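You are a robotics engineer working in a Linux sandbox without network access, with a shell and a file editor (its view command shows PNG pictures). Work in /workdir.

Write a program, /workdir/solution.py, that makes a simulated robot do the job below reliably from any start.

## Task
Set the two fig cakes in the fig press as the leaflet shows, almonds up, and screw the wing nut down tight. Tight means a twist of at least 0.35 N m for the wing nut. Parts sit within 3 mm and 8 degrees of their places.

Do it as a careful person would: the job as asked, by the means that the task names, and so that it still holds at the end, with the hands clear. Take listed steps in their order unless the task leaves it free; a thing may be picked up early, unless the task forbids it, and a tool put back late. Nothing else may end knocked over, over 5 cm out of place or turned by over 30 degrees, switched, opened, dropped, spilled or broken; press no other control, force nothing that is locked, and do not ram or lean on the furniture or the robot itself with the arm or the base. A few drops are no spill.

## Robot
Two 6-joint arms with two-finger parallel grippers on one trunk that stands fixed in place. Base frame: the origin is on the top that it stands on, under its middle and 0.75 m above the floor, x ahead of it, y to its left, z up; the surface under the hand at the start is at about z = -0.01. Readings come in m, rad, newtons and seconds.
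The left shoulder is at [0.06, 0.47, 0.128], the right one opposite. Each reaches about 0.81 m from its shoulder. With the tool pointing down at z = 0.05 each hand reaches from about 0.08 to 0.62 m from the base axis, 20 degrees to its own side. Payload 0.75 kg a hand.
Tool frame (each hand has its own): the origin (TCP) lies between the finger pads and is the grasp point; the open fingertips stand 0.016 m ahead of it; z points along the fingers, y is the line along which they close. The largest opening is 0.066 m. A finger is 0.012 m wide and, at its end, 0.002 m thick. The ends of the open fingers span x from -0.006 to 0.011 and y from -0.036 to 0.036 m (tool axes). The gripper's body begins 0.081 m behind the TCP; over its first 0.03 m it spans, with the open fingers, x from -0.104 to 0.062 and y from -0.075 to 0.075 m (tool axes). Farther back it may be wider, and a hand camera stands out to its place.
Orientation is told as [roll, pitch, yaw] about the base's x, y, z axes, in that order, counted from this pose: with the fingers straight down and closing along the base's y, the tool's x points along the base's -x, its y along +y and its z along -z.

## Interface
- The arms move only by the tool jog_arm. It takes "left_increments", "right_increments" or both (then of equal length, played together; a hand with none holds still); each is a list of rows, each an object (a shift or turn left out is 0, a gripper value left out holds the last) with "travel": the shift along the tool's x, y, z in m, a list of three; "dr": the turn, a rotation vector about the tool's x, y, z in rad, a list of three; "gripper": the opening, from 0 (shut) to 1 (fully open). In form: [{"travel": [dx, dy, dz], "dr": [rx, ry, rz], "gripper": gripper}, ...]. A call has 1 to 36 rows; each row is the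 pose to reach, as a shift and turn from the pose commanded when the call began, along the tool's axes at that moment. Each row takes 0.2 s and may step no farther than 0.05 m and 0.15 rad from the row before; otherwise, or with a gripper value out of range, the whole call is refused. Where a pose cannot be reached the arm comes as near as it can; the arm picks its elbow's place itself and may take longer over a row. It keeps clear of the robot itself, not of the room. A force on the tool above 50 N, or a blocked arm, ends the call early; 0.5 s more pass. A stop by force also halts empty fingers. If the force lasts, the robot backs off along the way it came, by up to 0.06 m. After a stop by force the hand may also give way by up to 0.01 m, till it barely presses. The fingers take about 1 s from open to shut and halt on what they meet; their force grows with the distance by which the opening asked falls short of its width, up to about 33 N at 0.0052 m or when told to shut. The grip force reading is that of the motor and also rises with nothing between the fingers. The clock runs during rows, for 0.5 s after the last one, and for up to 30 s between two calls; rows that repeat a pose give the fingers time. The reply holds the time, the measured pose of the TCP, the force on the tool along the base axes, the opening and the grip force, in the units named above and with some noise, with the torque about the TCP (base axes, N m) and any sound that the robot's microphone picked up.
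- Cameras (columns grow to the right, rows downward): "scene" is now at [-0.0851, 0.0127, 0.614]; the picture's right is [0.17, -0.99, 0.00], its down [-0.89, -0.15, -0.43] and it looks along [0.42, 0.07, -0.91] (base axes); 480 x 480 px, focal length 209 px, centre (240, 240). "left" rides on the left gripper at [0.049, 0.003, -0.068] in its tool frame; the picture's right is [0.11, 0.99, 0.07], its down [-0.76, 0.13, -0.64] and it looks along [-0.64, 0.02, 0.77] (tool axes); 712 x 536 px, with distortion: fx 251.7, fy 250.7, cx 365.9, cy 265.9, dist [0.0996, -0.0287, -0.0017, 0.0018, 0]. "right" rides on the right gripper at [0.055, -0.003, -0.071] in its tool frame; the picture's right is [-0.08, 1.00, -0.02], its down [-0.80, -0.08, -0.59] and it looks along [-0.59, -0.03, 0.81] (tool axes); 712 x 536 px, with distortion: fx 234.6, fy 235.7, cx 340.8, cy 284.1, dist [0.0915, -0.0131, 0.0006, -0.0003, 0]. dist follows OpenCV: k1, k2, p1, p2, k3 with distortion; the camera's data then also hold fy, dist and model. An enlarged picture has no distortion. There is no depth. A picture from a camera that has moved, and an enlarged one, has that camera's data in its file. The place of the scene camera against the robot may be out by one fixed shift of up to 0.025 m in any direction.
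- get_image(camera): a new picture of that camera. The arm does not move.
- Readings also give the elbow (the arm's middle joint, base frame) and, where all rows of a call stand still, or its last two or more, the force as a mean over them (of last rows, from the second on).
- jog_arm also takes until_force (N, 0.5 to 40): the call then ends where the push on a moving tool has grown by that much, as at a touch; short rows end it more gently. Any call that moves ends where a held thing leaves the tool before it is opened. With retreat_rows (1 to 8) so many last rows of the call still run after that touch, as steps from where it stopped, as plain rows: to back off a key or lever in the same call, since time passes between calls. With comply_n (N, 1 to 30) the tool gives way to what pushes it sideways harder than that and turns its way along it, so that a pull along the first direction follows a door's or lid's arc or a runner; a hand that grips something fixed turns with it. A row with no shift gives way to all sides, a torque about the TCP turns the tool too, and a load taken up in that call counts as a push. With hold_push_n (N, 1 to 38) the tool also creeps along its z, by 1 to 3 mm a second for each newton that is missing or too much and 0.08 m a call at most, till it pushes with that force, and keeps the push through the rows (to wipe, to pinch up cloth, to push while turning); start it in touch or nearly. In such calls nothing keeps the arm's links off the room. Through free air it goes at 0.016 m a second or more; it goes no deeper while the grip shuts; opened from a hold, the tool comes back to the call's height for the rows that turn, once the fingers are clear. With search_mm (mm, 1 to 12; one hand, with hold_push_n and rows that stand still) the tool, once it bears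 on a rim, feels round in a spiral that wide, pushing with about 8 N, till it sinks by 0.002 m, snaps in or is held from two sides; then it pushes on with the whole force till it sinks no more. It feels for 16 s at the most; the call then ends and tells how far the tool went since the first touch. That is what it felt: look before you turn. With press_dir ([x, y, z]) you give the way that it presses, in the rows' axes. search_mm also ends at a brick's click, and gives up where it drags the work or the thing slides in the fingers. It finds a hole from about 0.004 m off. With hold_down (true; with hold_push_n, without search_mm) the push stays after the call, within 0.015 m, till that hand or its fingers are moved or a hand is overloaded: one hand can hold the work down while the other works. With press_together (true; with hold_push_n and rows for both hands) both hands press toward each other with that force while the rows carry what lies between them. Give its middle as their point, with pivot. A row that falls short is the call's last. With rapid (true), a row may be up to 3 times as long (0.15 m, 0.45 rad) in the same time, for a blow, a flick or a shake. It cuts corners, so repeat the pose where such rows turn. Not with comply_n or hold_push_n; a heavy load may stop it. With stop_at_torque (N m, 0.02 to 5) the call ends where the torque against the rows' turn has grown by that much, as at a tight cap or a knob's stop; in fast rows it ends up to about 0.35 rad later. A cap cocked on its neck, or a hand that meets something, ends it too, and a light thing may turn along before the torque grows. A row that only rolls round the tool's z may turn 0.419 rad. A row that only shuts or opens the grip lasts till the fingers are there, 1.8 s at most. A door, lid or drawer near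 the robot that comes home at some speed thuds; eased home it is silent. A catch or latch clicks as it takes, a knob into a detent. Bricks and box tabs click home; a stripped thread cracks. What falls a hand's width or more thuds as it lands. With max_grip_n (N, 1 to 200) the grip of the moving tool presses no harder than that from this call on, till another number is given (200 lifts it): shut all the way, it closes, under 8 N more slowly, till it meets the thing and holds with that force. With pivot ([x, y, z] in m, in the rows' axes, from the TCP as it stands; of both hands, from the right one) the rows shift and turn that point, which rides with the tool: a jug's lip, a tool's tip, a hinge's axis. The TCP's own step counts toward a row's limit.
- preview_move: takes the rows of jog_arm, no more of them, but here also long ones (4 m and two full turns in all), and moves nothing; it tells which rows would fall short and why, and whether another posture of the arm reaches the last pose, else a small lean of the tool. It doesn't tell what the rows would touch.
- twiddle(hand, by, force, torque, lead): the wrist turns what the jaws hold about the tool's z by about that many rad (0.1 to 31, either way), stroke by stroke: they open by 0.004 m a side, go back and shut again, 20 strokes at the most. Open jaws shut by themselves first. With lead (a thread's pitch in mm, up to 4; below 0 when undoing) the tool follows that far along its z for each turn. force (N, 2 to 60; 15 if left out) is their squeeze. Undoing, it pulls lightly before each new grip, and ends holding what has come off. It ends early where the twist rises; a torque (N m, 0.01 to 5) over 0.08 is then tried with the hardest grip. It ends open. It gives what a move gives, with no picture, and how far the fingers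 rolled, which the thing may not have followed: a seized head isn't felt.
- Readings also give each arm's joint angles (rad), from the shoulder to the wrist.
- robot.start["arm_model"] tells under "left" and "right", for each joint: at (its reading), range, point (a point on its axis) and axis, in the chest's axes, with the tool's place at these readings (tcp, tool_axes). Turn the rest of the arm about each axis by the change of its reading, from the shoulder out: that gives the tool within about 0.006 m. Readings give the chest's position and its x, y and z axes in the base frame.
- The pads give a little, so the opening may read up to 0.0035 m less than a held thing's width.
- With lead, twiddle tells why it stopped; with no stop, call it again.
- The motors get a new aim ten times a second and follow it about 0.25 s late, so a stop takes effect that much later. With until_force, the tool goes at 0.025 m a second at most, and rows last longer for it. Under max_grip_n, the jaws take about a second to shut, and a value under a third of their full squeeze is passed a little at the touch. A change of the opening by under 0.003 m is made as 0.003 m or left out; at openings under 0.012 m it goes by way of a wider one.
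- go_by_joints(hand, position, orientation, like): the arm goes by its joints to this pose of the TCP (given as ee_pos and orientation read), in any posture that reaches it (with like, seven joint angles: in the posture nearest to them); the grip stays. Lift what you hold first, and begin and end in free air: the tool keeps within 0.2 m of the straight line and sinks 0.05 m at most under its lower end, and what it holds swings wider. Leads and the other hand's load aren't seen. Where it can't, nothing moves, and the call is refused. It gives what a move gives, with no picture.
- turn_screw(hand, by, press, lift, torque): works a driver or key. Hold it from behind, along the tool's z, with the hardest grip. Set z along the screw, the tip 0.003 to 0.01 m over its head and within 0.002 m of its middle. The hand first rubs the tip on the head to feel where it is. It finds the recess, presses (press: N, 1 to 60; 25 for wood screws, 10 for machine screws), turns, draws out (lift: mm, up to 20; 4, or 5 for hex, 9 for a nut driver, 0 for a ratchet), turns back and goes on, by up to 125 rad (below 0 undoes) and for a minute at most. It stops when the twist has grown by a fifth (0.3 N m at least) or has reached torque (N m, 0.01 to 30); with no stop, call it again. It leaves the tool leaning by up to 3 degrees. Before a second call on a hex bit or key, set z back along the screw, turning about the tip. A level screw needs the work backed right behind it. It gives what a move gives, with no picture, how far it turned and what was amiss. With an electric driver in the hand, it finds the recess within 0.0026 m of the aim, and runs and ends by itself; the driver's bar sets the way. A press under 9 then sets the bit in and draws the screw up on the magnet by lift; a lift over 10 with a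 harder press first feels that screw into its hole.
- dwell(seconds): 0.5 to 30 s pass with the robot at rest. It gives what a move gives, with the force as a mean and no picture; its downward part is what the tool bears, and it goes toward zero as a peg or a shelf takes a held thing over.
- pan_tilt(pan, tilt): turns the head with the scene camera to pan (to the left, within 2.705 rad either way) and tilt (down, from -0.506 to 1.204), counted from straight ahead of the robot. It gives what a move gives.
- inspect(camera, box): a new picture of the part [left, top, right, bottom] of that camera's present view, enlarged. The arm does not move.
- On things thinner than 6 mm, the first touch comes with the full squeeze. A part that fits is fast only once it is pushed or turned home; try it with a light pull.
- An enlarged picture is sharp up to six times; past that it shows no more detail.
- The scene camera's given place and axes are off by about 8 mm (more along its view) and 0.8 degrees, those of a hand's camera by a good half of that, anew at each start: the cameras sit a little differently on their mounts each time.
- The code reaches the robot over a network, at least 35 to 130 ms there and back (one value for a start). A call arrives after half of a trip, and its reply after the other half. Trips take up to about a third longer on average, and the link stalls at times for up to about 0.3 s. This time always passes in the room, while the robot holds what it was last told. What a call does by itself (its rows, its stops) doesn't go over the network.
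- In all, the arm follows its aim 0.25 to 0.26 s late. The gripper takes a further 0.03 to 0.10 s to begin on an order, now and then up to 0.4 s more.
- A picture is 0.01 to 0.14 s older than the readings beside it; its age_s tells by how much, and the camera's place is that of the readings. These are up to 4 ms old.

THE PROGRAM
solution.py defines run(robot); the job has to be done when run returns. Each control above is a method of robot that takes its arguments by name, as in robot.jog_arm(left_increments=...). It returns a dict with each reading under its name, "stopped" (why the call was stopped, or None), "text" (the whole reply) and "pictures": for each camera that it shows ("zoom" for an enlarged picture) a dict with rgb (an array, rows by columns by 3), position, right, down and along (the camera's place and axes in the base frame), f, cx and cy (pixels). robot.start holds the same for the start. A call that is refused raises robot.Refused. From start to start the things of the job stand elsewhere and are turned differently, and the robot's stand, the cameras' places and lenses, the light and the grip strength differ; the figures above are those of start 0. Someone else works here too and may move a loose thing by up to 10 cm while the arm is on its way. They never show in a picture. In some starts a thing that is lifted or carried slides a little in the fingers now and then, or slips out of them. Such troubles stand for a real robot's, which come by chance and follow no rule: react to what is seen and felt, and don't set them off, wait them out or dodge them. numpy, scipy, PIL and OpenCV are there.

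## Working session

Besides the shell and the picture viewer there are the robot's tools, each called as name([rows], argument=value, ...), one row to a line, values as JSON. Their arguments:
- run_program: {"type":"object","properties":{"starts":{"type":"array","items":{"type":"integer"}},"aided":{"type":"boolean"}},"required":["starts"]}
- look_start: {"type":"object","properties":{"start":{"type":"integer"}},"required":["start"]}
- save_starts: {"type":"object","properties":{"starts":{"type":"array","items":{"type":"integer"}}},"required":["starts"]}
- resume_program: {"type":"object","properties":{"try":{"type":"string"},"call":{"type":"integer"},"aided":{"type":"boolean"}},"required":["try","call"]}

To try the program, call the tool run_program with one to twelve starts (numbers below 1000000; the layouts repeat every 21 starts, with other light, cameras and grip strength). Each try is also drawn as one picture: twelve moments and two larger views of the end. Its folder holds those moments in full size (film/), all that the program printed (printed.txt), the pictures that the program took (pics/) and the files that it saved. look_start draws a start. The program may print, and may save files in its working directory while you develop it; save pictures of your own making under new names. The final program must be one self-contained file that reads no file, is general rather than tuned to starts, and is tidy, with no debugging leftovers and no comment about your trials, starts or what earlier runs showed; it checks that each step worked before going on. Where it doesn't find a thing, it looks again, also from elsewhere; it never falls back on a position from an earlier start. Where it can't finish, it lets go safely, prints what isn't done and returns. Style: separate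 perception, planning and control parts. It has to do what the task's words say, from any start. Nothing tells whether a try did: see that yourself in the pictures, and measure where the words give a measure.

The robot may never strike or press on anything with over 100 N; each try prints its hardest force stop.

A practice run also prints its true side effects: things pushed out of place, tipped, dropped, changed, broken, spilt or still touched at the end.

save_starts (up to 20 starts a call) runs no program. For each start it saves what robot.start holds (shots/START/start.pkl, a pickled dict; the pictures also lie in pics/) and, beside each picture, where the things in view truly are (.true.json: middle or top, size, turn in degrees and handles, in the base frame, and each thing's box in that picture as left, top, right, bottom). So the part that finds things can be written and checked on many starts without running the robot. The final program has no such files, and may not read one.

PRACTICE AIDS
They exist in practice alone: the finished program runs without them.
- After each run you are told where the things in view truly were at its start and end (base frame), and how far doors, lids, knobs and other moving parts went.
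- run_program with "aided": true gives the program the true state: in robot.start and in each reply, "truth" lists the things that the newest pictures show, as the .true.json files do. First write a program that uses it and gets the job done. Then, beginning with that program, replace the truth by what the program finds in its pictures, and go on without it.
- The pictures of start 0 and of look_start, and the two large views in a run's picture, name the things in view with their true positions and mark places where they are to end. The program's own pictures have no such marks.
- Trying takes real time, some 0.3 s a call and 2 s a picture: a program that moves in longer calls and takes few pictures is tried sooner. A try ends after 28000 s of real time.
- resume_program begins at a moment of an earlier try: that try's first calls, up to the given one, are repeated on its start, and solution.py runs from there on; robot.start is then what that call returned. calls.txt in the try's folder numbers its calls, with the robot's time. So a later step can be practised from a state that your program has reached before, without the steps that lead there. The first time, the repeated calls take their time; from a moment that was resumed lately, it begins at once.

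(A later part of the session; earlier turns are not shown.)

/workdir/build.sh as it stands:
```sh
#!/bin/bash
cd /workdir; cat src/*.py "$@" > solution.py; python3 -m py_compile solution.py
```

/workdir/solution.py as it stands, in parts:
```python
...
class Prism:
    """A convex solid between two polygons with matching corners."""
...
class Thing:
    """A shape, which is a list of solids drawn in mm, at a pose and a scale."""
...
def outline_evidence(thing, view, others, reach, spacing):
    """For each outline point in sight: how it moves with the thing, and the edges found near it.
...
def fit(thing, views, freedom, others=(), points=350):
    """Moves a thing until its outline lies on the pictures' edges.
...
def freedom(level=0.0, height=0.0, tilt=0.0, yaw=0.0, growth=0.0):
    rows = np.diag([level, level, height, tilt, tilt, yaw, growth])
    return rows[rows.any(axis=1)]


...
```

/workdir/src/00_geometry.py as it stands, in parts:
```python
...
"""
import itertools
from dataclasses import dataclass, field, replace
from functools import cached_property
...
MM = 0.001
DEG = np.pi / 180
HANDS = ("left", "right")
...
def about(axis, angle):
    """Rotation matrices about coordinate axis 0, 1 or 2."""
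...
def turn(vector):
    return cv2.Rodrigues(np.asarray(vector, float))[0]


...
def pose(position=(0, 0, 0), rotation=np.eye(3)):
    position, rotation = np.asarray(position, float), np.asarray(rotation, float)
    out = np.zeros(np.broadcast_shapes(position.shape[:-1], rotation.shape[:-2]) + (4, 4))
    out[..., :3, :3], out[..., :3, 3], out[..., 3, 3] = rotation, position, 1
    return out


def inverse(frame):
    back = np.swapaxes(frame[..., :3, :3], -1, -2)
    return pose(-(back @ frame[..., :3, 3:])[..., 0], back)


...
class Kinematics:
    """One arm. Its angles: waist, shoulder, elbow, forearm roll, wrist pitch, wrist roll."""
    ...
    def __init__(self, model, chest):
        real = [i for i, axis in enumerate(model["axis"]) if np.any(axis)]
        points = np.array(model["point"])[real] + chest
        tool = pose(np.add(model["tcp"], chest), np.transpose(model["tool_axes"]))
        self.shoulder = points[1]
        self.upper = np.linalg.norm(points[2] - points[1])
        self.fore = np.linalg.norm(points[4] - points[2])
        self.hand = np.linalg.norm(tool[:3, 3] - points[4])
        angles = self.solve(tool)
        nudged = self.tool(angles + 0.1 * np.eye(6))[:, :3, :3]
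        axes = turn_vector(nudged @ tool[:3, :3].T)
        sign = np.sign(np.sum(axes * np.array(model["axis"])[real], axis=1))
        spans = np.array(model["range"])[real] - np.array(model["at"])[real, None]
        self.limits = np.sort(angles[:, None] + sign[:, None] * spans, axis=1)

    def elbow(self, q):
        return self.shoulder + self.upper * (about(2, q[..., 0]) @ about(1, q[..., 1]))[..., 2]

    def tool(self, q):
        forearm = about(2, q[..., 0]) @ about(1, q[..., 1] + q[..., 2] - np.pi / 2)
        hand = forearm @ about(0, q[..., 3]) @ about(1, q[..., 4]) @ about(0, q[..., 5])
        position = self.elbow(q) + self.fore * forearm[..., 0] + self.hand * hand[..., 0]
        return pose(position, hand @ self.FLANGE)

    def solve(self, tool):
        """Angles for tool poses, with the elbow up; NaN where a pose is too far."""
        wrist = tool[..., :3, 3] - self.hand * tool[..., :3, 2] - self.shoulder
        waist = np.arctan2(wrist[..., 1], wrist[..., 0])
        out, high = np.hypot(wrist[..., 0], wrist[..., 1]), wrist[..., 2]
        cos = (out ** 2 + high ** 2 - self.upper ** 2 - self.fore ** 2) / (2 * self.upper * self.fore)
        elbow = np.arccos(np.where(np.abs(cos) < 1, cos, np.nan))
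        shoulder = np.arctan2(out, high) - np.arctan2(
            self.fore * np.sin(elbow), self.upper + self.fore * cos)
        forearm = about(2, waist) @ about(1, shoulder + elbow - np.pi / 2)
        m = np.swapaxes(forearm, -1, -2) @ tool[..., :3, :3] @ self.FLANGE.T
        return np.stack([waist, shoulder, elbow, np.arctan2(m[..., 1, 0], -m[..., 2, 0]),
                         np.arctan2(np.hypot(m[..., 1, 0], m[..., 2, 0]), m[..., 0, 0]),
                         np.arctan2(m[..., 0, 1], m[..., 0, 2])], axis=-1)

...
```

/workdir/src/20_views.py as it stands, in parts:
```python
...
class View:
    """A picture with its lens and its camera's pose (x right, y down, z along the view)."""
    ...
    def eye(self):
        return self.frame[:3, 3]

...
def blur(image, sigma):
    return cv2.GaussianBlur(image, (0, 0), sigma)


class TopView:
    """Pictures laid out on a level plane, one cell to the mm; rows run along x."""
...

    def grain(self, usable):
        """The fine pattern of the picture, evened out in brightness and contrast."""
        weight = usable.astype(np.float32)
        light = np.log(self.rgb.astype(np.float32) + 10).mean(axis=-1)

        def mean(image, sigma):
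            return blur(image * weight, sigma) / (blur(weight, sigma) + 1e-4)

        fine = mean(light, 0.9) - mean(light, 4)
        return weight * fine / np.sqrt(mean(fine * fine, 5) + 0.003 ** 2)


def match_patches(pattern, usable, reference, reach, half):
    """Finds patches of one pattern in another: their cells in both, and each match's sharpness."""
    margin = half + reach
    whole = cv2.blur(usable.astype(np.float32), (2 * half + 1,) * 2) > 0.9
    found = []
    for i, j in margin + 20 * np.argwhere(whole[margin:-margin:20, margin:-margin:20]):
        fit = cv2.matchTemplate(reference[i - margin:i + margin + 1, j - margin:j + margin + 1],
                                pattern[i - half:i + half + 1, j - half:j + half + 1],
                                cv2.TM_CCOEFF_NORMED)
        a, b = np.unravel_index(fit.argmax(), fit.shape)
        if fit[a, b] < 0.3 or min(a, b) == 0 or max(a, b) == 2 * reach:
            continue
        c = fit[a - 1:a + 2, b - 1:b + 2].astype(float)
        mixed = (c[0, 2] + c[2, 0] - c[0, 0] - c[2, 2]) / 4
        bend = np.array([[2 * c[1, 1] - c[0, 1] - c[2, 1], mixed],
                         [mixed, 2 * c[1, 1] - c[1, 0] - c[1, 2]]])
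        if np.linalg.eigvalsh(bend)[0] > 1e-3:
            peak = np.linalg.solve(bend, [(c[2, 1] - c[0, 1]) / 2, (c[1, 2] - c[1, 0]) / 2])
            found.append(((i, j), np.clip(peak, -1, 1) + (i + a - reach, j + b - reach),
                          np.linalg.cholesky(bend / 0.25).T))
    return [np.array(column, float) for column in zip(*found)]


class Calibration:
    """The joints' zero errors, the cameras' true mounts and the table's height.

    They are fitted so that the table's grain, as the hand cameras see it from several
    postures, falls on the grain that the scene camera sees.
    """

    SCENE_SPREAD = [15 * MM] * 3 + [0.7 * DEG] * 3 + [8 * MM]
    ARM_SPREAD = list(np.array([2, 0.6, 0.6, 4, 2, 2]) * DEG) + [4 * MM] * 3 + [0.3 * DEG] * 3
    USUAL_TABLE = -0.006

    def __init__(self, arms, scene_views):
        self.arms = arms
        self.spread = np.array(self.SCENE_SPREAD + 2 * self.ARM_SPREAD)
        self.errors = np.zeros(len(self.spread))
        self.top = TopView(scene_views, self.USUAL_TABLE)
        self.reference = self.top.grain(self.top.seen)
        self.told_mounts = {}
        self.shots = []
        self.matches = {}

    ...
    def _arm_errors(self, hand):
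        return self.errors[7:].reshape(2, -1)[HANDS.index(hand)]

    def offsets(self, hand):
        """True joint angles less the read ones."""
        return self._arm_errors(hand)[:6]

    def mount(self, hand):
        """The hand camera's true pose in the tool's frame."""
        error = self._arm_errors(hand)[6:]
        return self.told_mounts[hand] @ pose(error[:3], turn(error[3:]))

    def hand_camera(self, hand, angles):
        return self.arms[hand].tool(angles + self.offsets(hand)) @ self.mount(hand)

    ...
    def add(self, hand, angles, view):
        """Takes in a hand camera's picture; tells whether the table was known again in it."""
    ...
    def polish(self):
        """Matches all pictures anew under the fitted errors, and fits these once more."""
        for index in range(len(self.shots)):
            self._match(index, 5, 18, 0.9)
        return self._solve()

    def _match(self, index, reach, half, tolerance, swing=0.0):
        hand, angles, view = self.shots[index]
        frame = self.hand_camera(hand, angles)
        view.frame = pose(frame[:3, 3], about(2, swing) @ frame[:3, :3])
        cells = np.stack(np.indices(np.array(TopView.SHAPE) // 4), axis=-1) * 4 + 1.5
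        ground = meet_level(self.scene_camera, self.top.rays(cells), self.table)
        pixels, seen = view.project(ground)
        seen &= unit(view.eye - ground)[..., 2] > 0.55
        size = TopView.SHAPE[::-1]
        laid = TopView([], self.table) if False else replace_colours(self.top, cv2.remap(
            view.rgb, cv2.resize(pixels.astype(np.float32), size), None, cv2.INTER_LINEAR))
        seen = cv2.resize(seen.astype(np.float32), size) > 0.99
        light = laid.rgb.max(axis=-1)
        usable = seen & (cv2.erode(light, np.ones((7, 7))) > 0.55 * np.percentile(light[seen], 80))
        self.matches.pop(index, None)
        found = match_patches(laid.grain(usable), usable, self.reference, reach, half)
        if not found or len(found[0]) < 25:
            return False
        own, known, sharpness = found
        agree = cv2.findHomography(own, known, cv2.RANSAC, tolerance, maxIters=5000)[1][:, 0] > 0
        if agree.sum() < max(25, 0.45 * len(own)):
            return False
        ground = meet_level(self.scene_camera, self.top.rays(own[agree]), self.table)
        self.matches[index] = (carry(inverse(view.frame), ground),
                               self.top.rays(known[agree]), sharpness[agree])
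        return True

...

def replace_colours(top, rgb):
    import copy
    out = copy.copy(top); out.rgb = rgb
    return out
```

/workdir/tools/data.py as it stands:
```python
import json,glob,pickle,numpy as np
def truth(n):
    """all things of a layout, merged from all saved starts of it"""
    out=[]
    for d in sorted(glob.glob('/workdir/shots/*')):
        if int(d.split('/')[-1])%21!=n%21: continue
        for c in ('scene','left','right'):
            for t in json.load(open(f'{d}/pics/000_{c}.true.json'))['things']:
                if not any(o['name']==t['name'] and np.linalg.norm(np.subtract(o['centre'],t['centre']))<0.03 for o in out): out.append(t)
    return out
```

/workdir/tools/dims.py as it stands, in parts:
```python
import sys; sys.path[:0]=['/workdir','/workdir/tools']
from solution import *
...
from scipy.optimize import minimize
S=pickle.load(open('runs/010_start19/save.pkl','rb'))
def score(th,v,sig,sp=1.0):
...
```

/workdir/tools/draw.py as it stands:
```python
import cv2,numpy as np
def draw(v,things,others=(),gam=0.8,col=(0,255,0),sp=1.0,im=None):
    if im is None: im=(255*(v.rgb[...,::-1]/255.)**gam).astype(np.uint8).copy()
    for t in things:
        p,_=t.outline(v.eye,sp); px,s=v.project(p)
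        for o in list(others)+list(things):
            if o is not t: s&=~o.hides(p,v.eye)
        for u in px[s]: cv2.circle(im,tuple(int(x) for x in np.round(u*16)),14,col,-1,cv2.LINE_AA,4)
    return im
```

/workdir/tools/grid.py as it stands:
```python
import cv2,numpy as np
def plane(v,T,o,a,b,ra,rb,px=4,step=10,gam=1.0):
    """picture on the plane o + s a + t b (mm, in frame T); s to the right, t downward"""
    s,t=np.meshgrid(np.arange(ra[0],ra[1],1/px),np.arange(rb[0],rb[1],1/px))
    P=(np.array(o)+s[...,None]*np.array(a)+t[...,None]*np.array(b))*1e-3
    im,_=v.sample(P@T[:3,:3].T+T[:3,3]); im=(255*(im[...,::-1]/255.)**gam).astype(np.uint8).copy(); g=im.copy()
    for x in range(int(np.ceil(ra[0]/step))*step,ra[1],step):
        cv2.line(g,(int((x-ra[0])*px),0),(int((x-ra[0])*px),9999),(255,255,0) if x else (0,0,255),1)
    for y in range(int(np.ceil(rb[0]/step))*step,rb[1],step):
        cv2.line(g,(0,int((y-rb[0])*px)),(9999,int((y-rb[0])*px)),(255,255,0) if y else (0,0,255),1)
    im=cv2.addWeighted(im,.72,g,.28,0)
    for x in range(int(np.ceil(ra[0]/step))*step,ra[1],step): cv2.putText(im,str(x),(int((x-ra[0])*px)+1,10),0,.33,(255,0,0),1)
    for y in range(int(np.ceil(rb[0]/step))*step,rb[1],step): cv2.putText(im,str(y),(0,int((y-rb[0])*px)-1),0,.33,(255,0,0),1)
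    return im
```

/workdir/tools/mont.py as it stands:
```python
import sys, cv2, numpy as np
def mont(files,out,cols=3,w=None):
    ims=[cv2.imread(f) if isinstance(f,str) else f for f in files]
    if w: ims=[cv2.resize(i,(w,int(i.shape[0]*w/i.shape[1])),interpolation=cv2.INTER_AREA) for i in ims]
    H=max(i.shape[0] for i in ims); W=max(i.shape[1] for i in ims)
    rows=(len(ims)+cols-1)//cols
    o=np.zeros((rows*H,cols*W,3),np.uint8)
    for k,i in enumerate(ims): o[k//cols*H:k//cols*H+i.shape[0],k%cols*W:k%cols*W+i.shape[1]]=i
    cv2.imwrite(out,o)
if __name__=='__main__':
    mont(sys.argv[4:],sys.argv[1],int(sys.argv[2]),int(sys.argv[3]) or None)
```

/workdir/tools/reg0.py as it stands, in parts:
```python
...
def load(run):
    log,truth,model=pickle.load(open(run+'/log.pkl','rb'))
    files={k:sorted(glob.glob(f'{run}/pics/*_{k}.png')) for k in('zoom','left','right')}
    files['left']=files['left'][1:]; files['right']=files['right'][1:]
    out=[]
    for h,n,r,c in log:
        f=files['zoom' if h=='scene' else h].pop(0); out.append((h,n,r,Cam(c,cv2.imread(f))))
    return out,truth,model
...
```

View /workdir/pics/a.png

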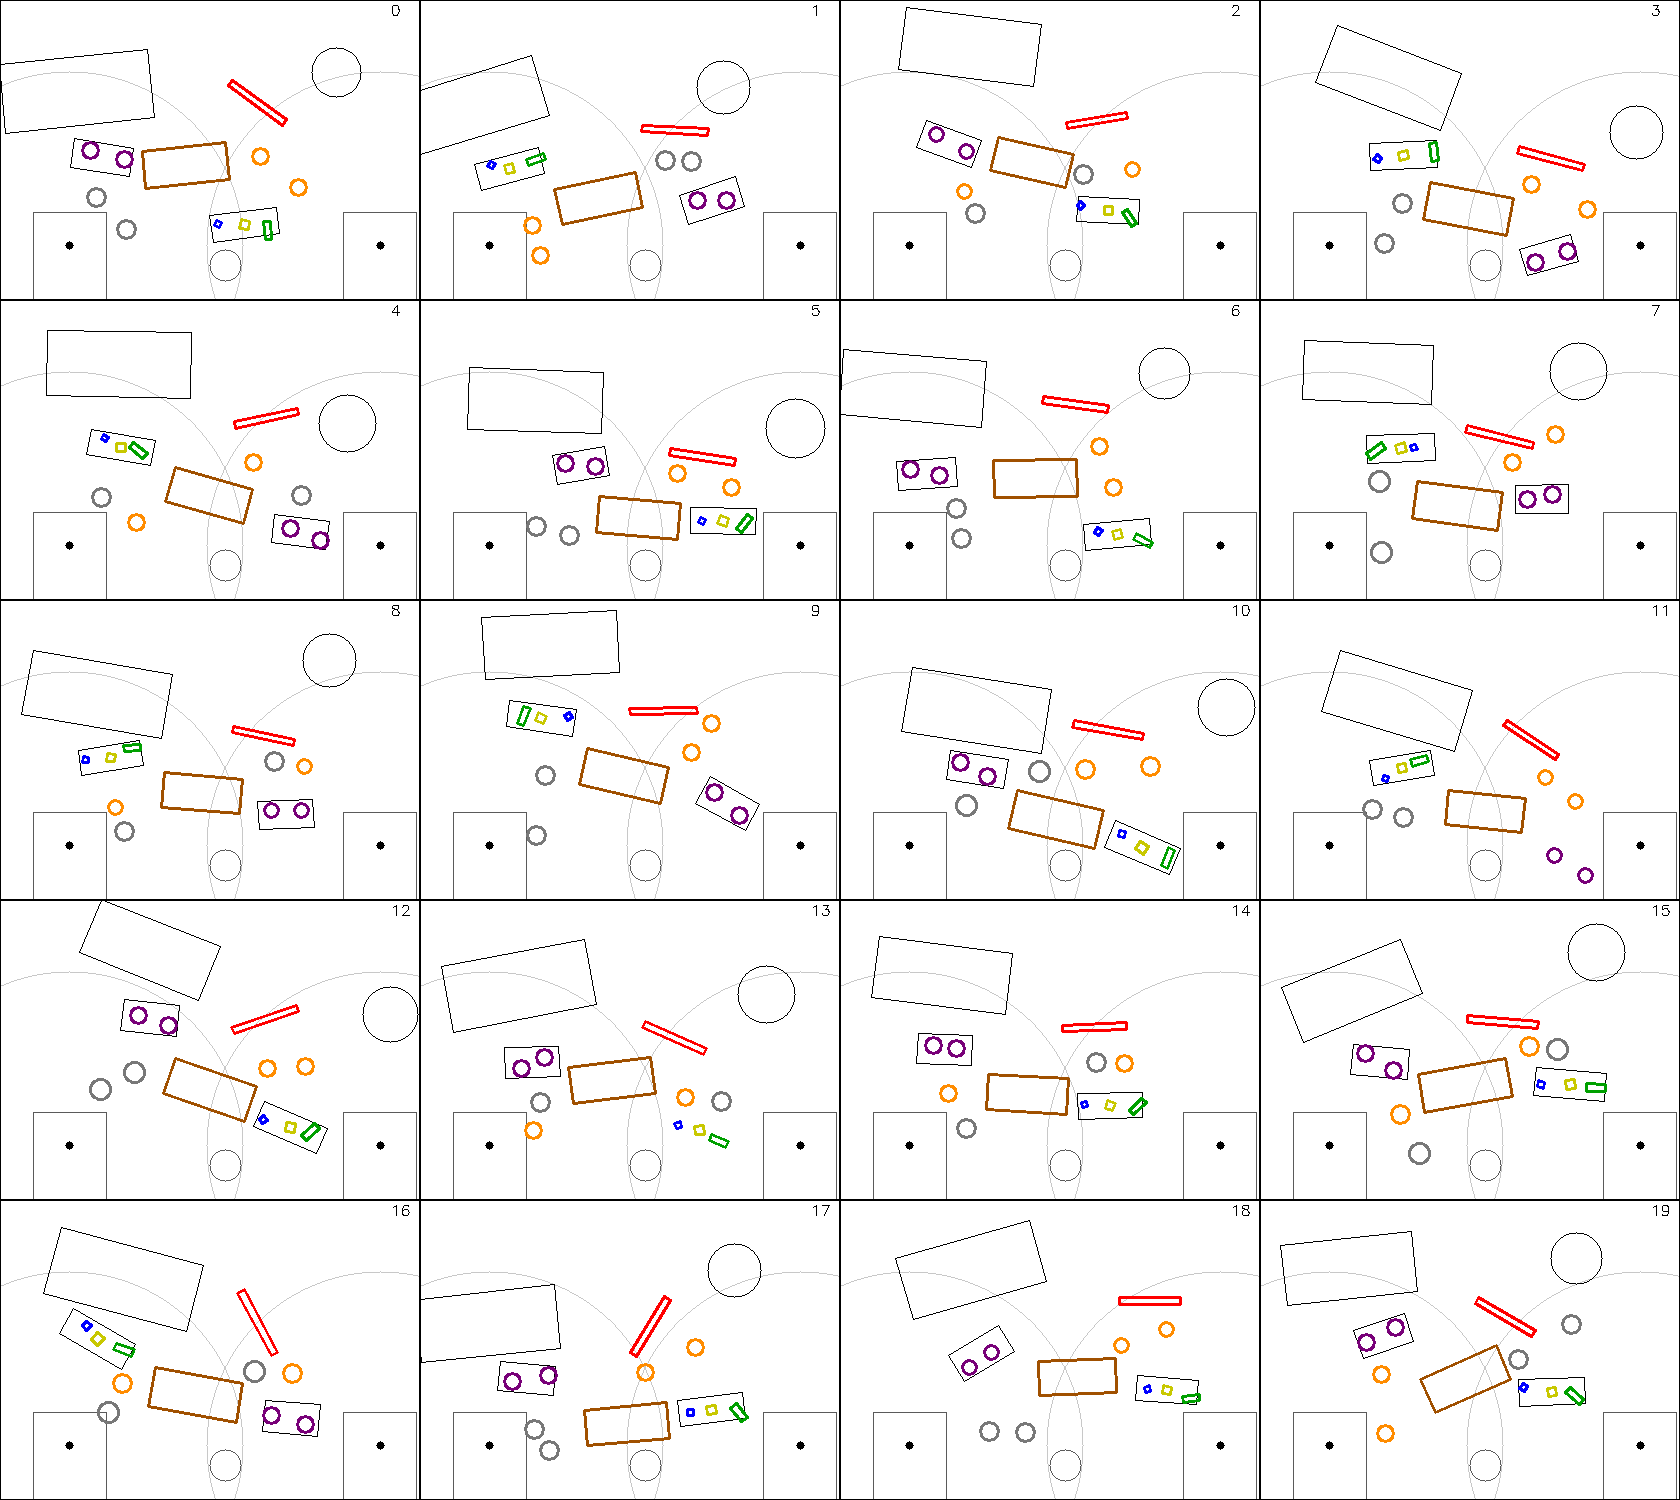

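```bash
cd /workdir && python3 - <<'E'
import re
p='src/00_geometry.py'; s=open(p).read()
s=s.replace("import itertools\n","import copy\nimport itertools\n")
s=s.replace('''        real = [i for i, axis''','''        self.offsets, self.foot = np.zeros(6), np.eye(4)
        real = [i for i, axis''')
s=s.replace('''    def elbow(self, q):
        return self.shoulder + self.upper * (about(2, q[..., 0]) @ about(1, q[..., 1]))[..., 2]

    def tool(self, q):
        forearm = about(2, q[..., 0]) @ about(1, q[..., 1] + q[..., 2] - np.pi / 2)
        hand = forearm @ about(0, q[..., 3]) @ about(1, q[..., 4]) @ about(0, q[..., 5])
        position = self.elbow(q) + self.fore * forearm[..., 0] + self.hand * hand[..., 0]
        return pose(position, hand @ self.FLANGE)
''','''    def with_errors(self, offsets, shift, tilt):
        """The same arm with its joints' zeros off, and its foot shifted and tilted."""
        arm = copy.copy(self)
        arm.offsets = offsets
        arm.foot = pose(self.shoulder + shift, turn([*tilt, 0])) @ pose(-self.shoulder)
        return arm

    def tool(self, q):
        q = q + self.offsets
        upper_arm = about(2, q[..., 0]) @ about(1, q[..., 1])
        forearm = upper_arm @ about(1, q[..., 2] - np.pi / 2)
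        hand = forearm @ about(0, q[..., 3]) @ about(1, q[..., 4]) @ about(0, q[..., 5])
        position = self.upper * upper_arm[..., 2] + self.fore * forearm[..., 0] + self.hand * hand[..., 0]
        return self.foot @ pose(self.shoulder + position, hand @ self.FLANGE)
''')
s=s.replace('''        wrist = tool[..., :3, 3] - self.hand''','''        tool = inverse(self.foot) @ tool
        wrist = tool[..., :3, 3] - self.hand''')
s=s.replace("m[..., 0, 2])], axis=-1)","m[..., 0, 2])], axis=-1) - self.offsets")
open(p,'w').write(s)

p='src/20_views.py'; s=open(p).read()
a=s.index('    def grain(self, usable)'); b=s.index('def match_patches')
s=s[:a].rstrip()+'''


def grain(rgb, usable):
    """The fine pattern of a picture, evened out in brightness and contrast."""
    weight = usable.astype(np.float32)
    light = np.log(rgb.astype(np.float32) + 10).mean(axis=-1)

    def mean(image, sigma):
        return blur(image * weight, sigma) / (blur(weight, sigma) + 1e-4)

    fine = mean(light, 0.9) - mean(light, 4)
    return weight * fine / np.sqrt(mean(fine * fine, 5) + 0.003 ** 2)


'''+s[b:]
s=s.replace("self.top.grain(self.top.seen)","grain(self.top.rgb, self.top.seen)")
s=s.replace('''laid = TopView([], self.table) if False else replace_colours(self.top, cv2.remap(
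            view.rgb, cv2.resize(pixels.astype(np.float32), size), None, cv2.INTER_LINEAR))''','''laid = cv2.remap(view.rgb, cv2.resize(pixels.astype(np.float32), size), None, cv2.INTER_LINEAR)''')
s=s.replace("laid.rgb.max","laid.max").replace("laid.grain(usable)","grain(laid, usable)")
s=s[:s.index('def replace_colours')]
s=s.replace('''    ARM_SPREAD = list(np.array([2, 0.6, 0.6, 4, 2, 2]) * DEG) + [4 * MM] * 3 + [0.3 * DEG] * 3
''','''    JOINT_SPREAD = [2 * DEG, 0.6 * DEG, 0.6 * DEG, 4 * DEG, 2 * DEG, 2 * DEG]
    FOOT_SPREAD = [2.5 * MM, 2.5 * MM, 1 * MM, 0.4 * DEG, 0.4 * DEG]
    MOUNT_SPREAD = [4 * MM] * 3 + [0.3 * DEG] * 3
''').replace("2 * self.ARM_SPREAD)","2 * (self.JOINT_SPREAD + self.FOOT_SPREAD + self.MOUNT_SPREAD))")
s=s.replace('''    def offsets(self, hand):
        """True joint angles less the read ones."""
        return self._arm_errors(hand)[:6]
''','''    def true_arm(self, hand):
        """The kinematics that lead from the read angles to the tool's true pose."""
        return self.arms[hand].with_errors(*np.split(self._arm_errors(hand)[:11], [6, 9]))
''').replace("self._arm_errors(hand)[6:]","self._arm_errors(hand)[11:]").replace("self.arms[hand].tool(angles + self.offsets(hand))","self.true_arm(hand).tool(angles)")
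s=s.replace("The joints' zero errors, the cameras'","The arms' errors, the cameras'")
open(p,'w').write(s)
E
./build.sh exp/common.py
cat > /tmp/c.py <<'E'
import sys; sys.path[:0]=['/workdir','/workdir/tools']
from solution import *
for r in sys.argv[1:]:
    S=pickle.load(open(f'runs/{r}/save.pkl','rb')); st=S['start']
    kin={h:Kinematics(st['arm_model'][h],st['chest position']) for h in HANDS}
    cal=Calibration(kin,[View(p) for p in S['tiles']])
    for h,q,pic,*_ in S['shots']: cal.add(h,q,View(pic))
    res=cal.polish(); print(r,'cost',res.cost,'table',cal.table/MM, 'true', [t['foot_top_z'][0] for t in S['truth'] if t['name']=='press base'])
    sd=np.sqrt(np.diag(np.linalg.inv(res.jac.T@res.jac)))*cal.spread*1e3
    print(' sd',sd[:7],sd[7:24])
    for h in HANDS: print('  ',cal._arm_errors(h)*1e3)
    pickle.dump(({h:cal.mount(h) for h in HANDS},cal.scene_camera,cal.table),open(f'/tmp/cal_{r}.pkl','wb'))
E
export OMP_NUM_THREADS=1 OPENBLAS_NUM_THREADS=1; (python3 /tmp/c.py 007_start8 007_start9 > /tmp/o1 2>&1 & python3 /tmp/c.py 007_start10 010_start19 >/tmp/o2 2>&1; wait; cat /tmp/o1 /tmp/o2)
cat > tools/finger.py <<'E'
import sys; sys.path[:0]=['/workdir','/workdir/tools']
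from solution import *
from mont import mont
from draw import draw
V=[]
for r in ('007_start8','007_start9','007_start10','010_start19'):
    S=pickle.load(open(f'runs/{r}/save.pkl','rb')); M=pickle.load(open(f'/tmp/cal_{r}.pkl','rb'))[0]
    for h in HANDS: V.append([View(s[2],M[h]) for s in S['shots'] if s[0]==h][:9:3])
own=[(View(p,M['left']),x['left'][1]) for tag,h,p,f,x in S['views'] if tag=='own']
def make(a,b,i,o,A,B,I,O,w=66):
    return [Prism(*[[(x0,s*(w/2+y0),z),(x1,s*(w/2+y0),z),(x1,s*(w/2+y1),z),(x0,s*(w/2+y1),z)] for x0,x1,y0,y1,z in ((a,b,i,o,16),(A,B,I,O,-31))]) for s in (1,-1)]
p=dict(a=-1.7,b=9,i=0,o=1.7,A=-20,B=19.5,I=4.1,O=23.8)
def score(th,v,sig):
    m,pl,st,px=outline_evidence(th,v,[],3*MM,1.0)
    return (st*np.exp(-0.5*(pl/np.hypot(sig,0.5*px)[:,None])**2)).max(1).mean()
for sig,st in ((1.0,.5),(0.6,.3),(0.4,.2),(.25,.1),(.2,.1),(.15,.1)):
    B=[fit(Thing('f',make(**p),np.eye(4)),v,freedom(1*MM,1*MM)) for v in V]
    m=np.mean([b.position for b in B],0); print(m/MM,np.std([b.position for b in B],0)/MM,np.mean([b.quality for b in B]))
    for n in p:
        c=[p[n]+d*st for d in range(-3,4)]
        p[n]=round(c[int(np.argmax([sum(score(replace(b,solids=make(**{**p,n:x})),v[0],sig*MM) for b,v in zip(B,V)) for x in c]))],2)
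    print(p)
print(np.array([b.position for b in B])/MM)
mont([draw(V[0][0],[B[0]],gam=.5,sp=2),draw(V[3][0],[B[3]],gam=.5,sp=2)]+[draw(v,[replace(B[6],solids=make(**p,w=w*1000))],gam=.5) for v,w in own],'pics/a.png',2)
E
python3 tools/finger.py
```

```text
007_start8 cost 54.91243026664275 table -7.591181184424521 true [-0.007]
 sd [1.91 1.63 1.19 0.67 2.05 3.03 0.83] [3.6  3.33 1.73 1.39 1.56 5.18 2.42 1.77 0.81 2.69 1.91 0.31 0.23 0.3  0.41 2.82 4.34]
   [ 5.24 -3.52  4.71 -7.02  9.01  3.2   0.73  0.79  0.29  1.09  2.4  -3.74 -1.1   1.82  4.3   2.82  2.24]
   [ -4.24  -3.33   4.97  21.79 -13.04   4.29  -0.23  -0.67  -0.23  -1.59   0.22   3.44  -1.2   -5.54  -4.08  -4.51  -3.18]
007_start9 cost 59.51443198804256 table -3.611367324833626 true [-0.001]
 sd [1.94 1.75 1.08 0.83 1.72 3.27 0.83] [3.62 3.85 1.83 1.53 1.38 5.18 2.42 1.77 0.81 2.93 1.99 0.29 0.21 0.29 0.42 2.63 4.46]
   [  8.8    8.15   5.1   -5.73  13.37 -10.17   0.49  -1.41  -0.37   0.31  -9.52  -0.73   2.51   3.81  -6.38   5.81   3.31]
   [ 35.18   3.09   7.56 -89.08 -37.39 -67.25  -0.3    1.84   0.26  -9.28  -9.75   0.25  -3.06  11.29   4.58  -2.14  -4.07]
007_start10 cost 56.074118000704495 table -7.462579073608962 true [-0.007]
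 sd [1.92 1.76 1.04 0.79 1.63 3.32 0.87] [3.62 3.52 1.9  1.38 1.46 5.2  2.42 1.77 0.82 3.05 1.84 0.28 0.24 0.31 0.43 3.2  4.07]
   [-22.41   6.3   -4.55  69.07 -38.49 -11.24  -0.19  -1.67   0.16   5.69  -3.8   -3.61   2.59   9.06   0.6   -0.44  -0.19]
   [  9.56  -2.07  -3.93 -33.25 -28.17 -20.05  -0.01   1.6   -0.14   0.29   5.56  -0.37  -3.52  -2.44   5.26  -5.65  -4.81]
010_start19 cost 95.45694545483147 table -10.2955084802042 true [-0.01]
 sd [1.89 1.63 1.16 0.68 1.94 3.03 0.77] [3.55 2.41 1.33 0.99 1.14 5.18 2.42 1.77 0.77 1.8  1.56 0.29 0.21 0.27 0.42 2.99 4.22]
   [ -8.67   6.32   4.62  -4.15 -34.96   6.92  -0.56   1.86  -0.3   -1.18  -9.14   2.39   6.28  -9.09  -7.49   4.98   3.73]
   [-25.46   8.79  -1.34  53.19  33.35  32.47   1.19  -2.31   0.33   2.59  -9.1   -0.78  -3.06  -8.51   3.59   6.74   5.93]
[-0.54 -0.05 -1.9 ] [0.43 0.65 0.86] 0.25552569105831874
{'a': -0.2, 'b': 9.5, 'i': 0.0, 'o': 0.7, 'A': -19.0, 'B': 19.0, 'I': 4.6, 'O': 23.8}
[-0.89  0.02 -0.89] [0.27 0.41 0.62] 0.3833100565079238
{'a': -0.2, 'b': 9.8, 'i': 0.0, 'o': -0.2, 'A': -18.1, 'B': 18.7, 'I': 4.6, 'O': 24.1}
[-0.98 -0.01 -0.34] [0.27 0.35 0.68] 0.44583587013289516
{'a': -0.2, 'b': 9.8, 'i': 0.0, 'o': -0.2, 'A': -17.5, 'B': 18.7, 'I': 4.6, 'O': 24.1}
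[-1.09 -0.01 -0.06] [0.27 0.34 0.67] 0.4686831163753491
{'a': -0.3, 'b': 9.8, 'i': -0.1, 'o': 0.0, 'A': -17.2, 'B': 18.7, 'I': 4.6, 'O': 23.9}
[-1.1  -0.01  0.04] [0.28 0.34 0.64] 0.48372156241793035
{'a': -0.2, 'b': 9.8, 'i': -0.1, 'o': 0.0, 'A': -17.2, 'B': 18.7, 'I': 4.6, 'O': 23.7}
[-1.12 -0.01  0.15] [0.27 0.34 0.67] 0.48939538981938047
{'a': -0.2, 'b': 9.8, 'i': -0.1, 'o': 0.0, 'A': -17.1, 'B': 18.7, 'I': 4.6, 'O': 23.6}
[[-1.05 -0.28 -0.35]
 [-0.78 -0.26 -0.18]
 [-0.9   0.35  1.22]
 [-1.31  0.52  0.75]
 [-0.97 -0.13  0.28]
 [-1.01 -0.19  0.13]
 [-1.72 -0.45 -1.13]
 [-1.19  0.4   0.47]]
```

View /workdir/pics/a.png

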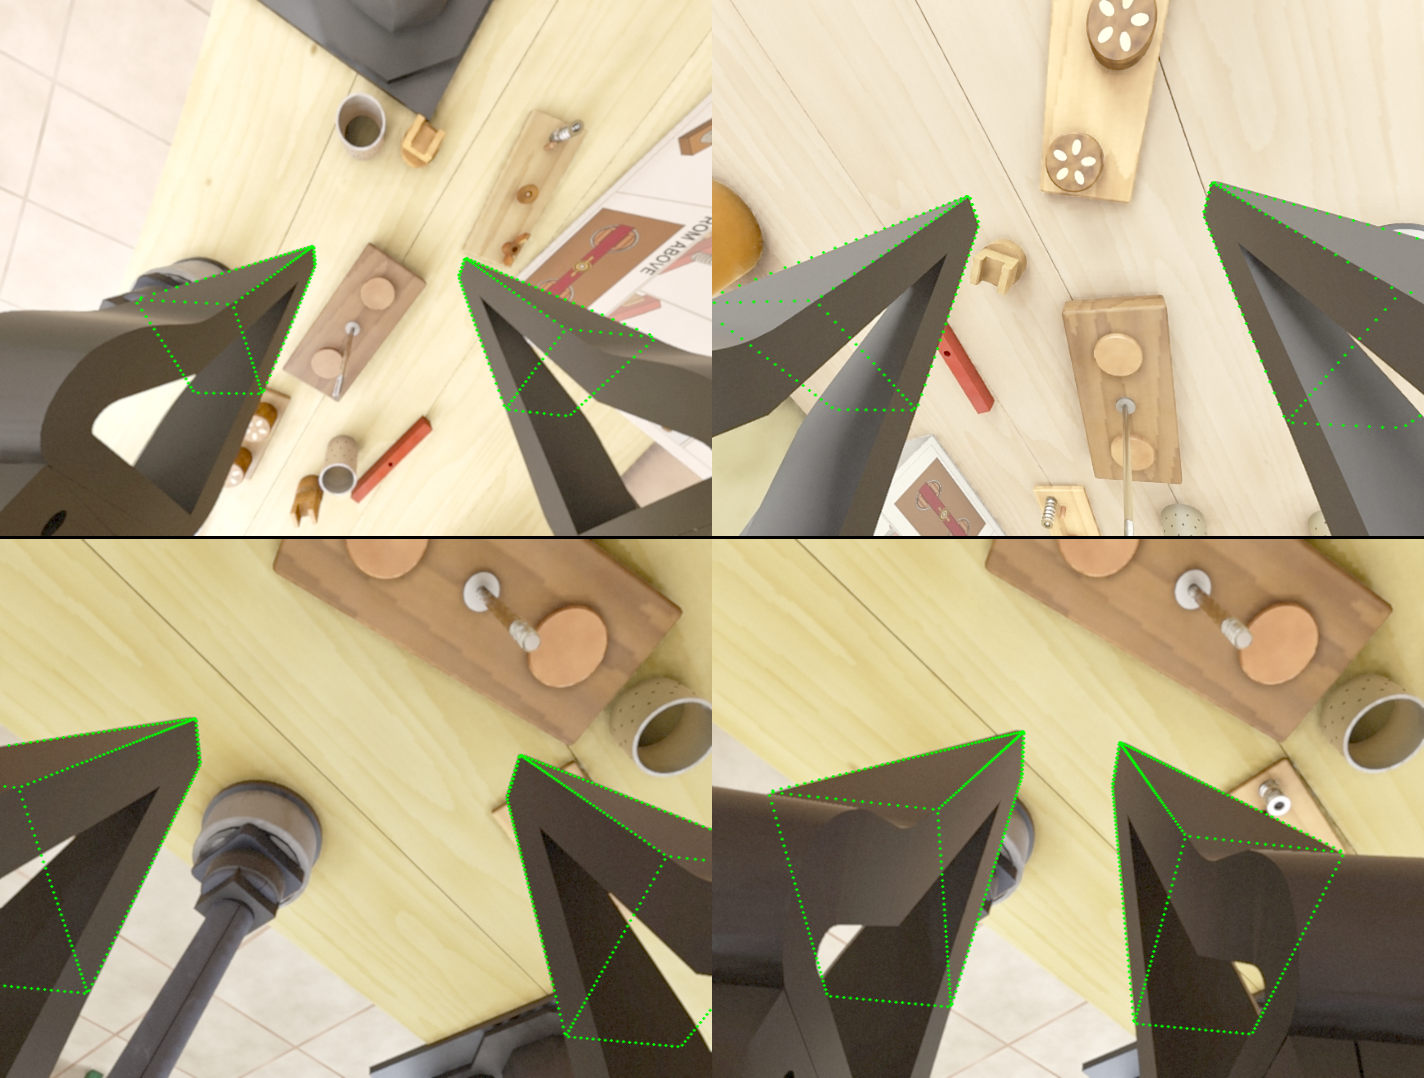

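```bash
cd /workdir && cat > /tmp/l.py <<'E'
import sys; sys.path[:0]=['/workdir','/workdir/tools']
from solution import *
from mont import mont
from grid import plane
import data
ims=[]
for r in ('007_start10','007_start8'):
    S=pickle.load(open(f'runs/{r}/save.pkl','rb')); M,cam,table=pickle.load(open(f'/tmp/cal_{r}.pkl','rb'))
    t=[t for t in data.truth(int(r.split('start')[1])) if t['name']=='leaflet'][0]; print(t)
    v=View(S['whole'],cam); T=pose(t['centre'][:2]+[table],about(2,t['yaw']*DEG))
    for lean in (20,) if r[-1]=='0' else (15,):
        ims.append(plane(v,T,(0,-t['size'][1]*500,0),(1,0,0),(0,-np.sin(lean*DEG),-np.cos(lean*DEG)),(-240,240),(-320,20),2,20))
for r,side in (('007_start8',1),('007_start9',-1)):
    S=pickle.load(open(f'runs/{r}/save.pkl','rb')); M,cam,table=pickle.load(open(f'/tmp/cal_{r}.pkl','rb'))
    ims.append(plane(View(S['whole'],cam),np.eye(4),(0,0,table*1000+8),(0,side,0),(-1,0,0),(150,630),(-240,100),2,20,.6))
mont(ims,'pics/a.png',2)
E
python3 /tmp/l.py
```

```text
{'name': 'leaflet', 'centre': [0.469, 0.268, 0.128], 'size': [0.427, 0.196, 0.27], 'yaw': -99.0, 'tilt': 0, 'foot_top_z': [-0.007, 0.262], 'box': [71, 98, 221, 203]}
{'name': 'leaflet', 'centre': [0.517, 0.387, 0.129], 'size': [0.43, 0.197, 0.272], 'yaw': -100.0, 'tilt': 0, 'foot_top_z': [-0.007, 0.265], 'box': [86, 127, 215, 228]}
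```

View /workdir/pics/a.png

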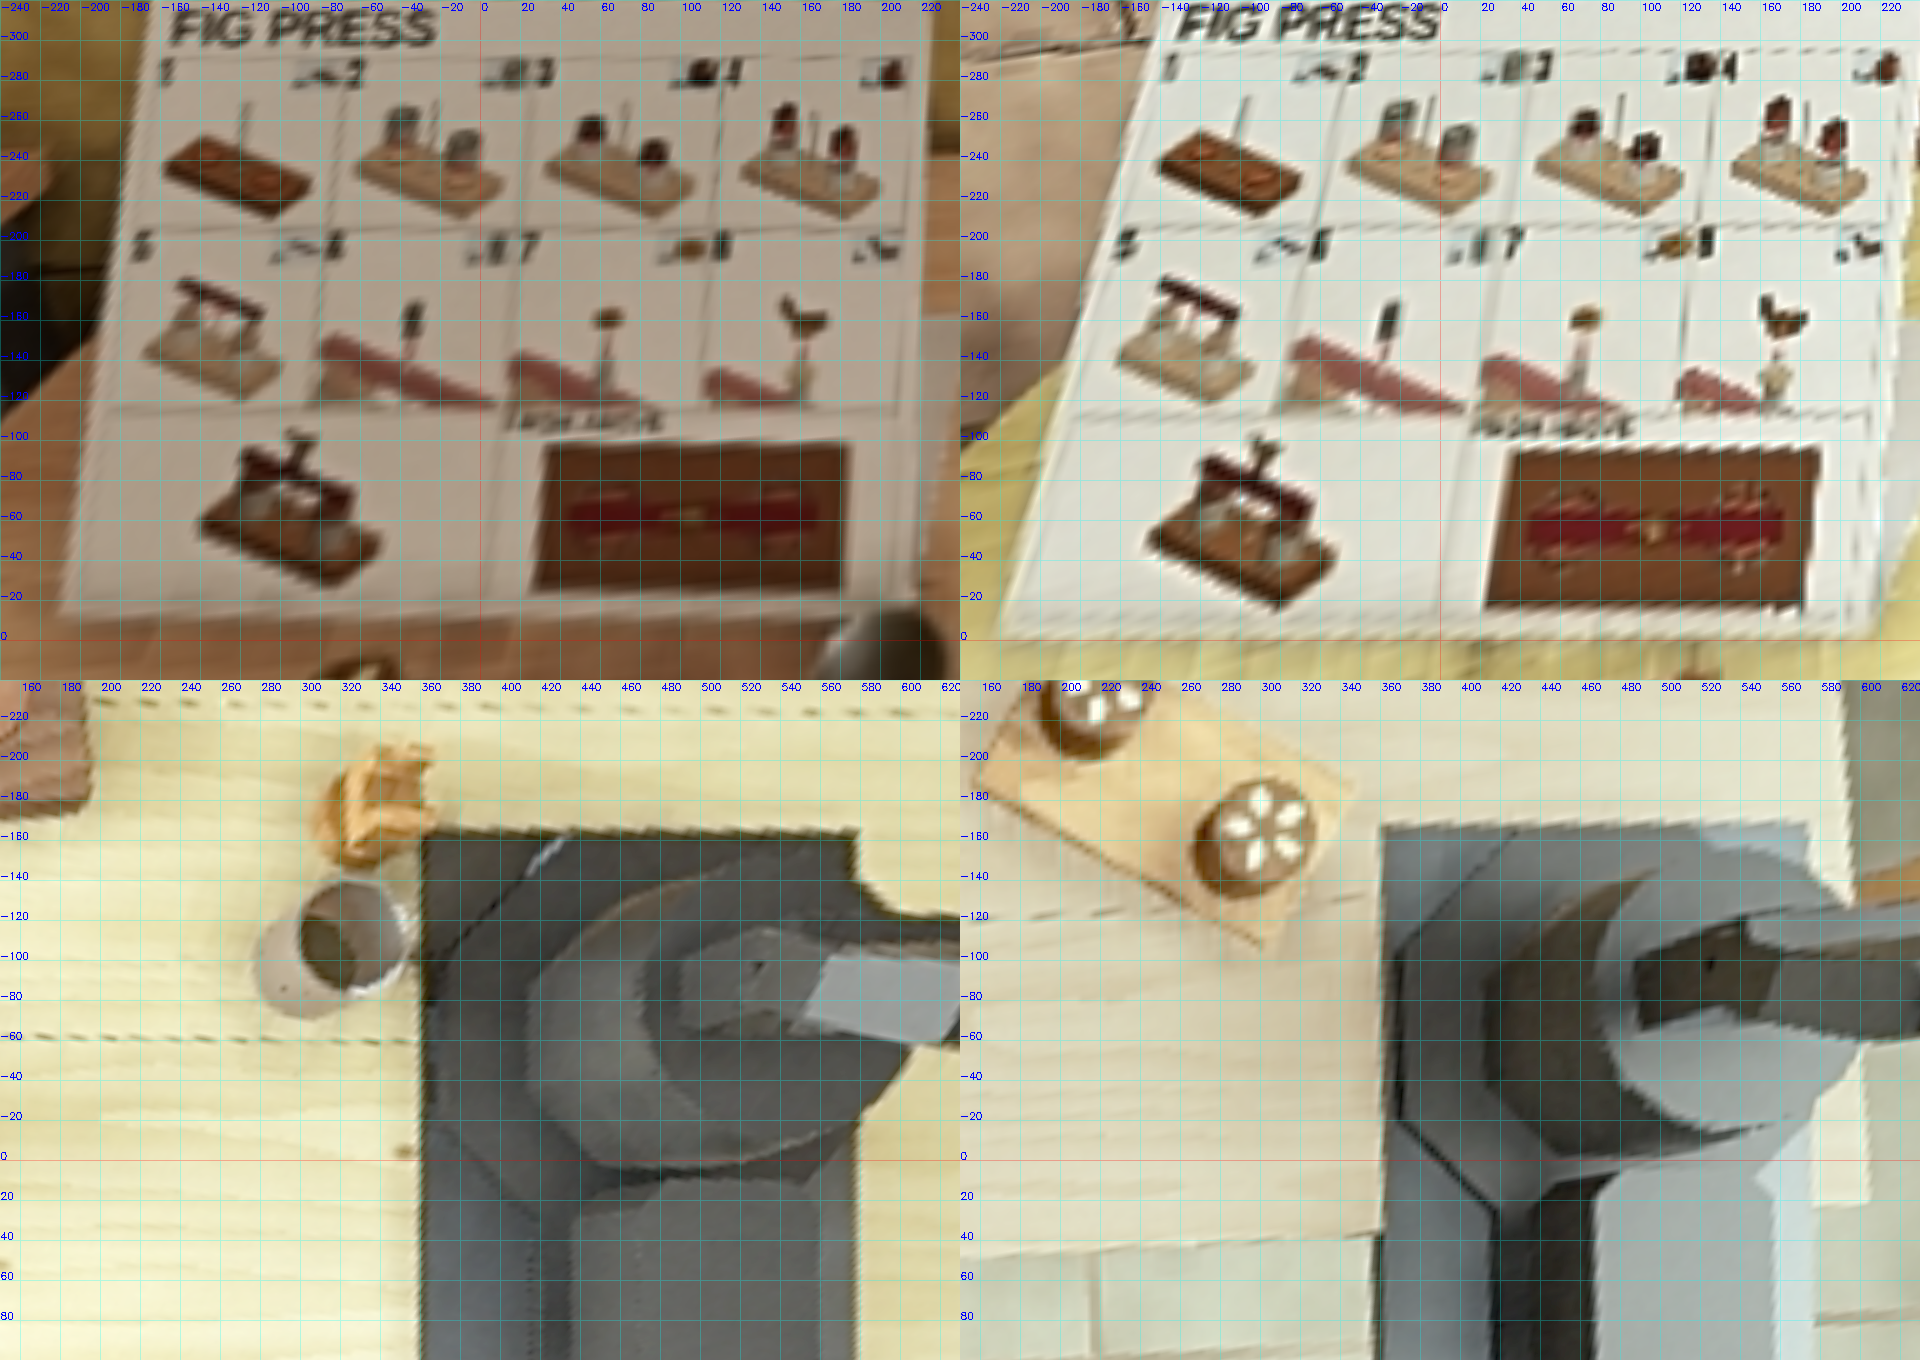

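```bash
cd /workdir && cat > /tmp/l.py <<'E'
import sys; sys.path[:0]=['/workdir','/workdir/tools']
from solution import *
from mont import mont
from grid import plane
import data
ims=[]
for r in ('007_start8',):
    S=pickle.load(open(f'runs/{r}/save.pkl','rb')); M,cam,table=pickle.load(open(f'/tmp/cal_{r}.pkl','rb'))
    t=[t for t in data.truth(int(r.split('start')[1])) if t['name']=='leaflet'][0]; print(t)
    v=View(S['whole'],cam); T=pose(t['centre'][:2]+[table],about(2,t['yaw']*DEG))
    ims.append(plane(v,T,(0,-t['size'][1]*500,0),(1,0,0),(0,-np.sin(35*DEG),-np.cos(35*DEG)),(-240,240),(-350,20),2,20))
mont(ims,'pics/a.png',1)
E
python3 /tmp/l.py
```

```text
{'name': 'leaflet', 'centre': [0.517, 0.387, 0.129], 'size': [0.43, 0.197, 0.272], 'yaw': -100.0, 'tilt': 0, 'foot_top_z': [-0.007, 0.265], 'box': [86, 127, 215, 228]}
```

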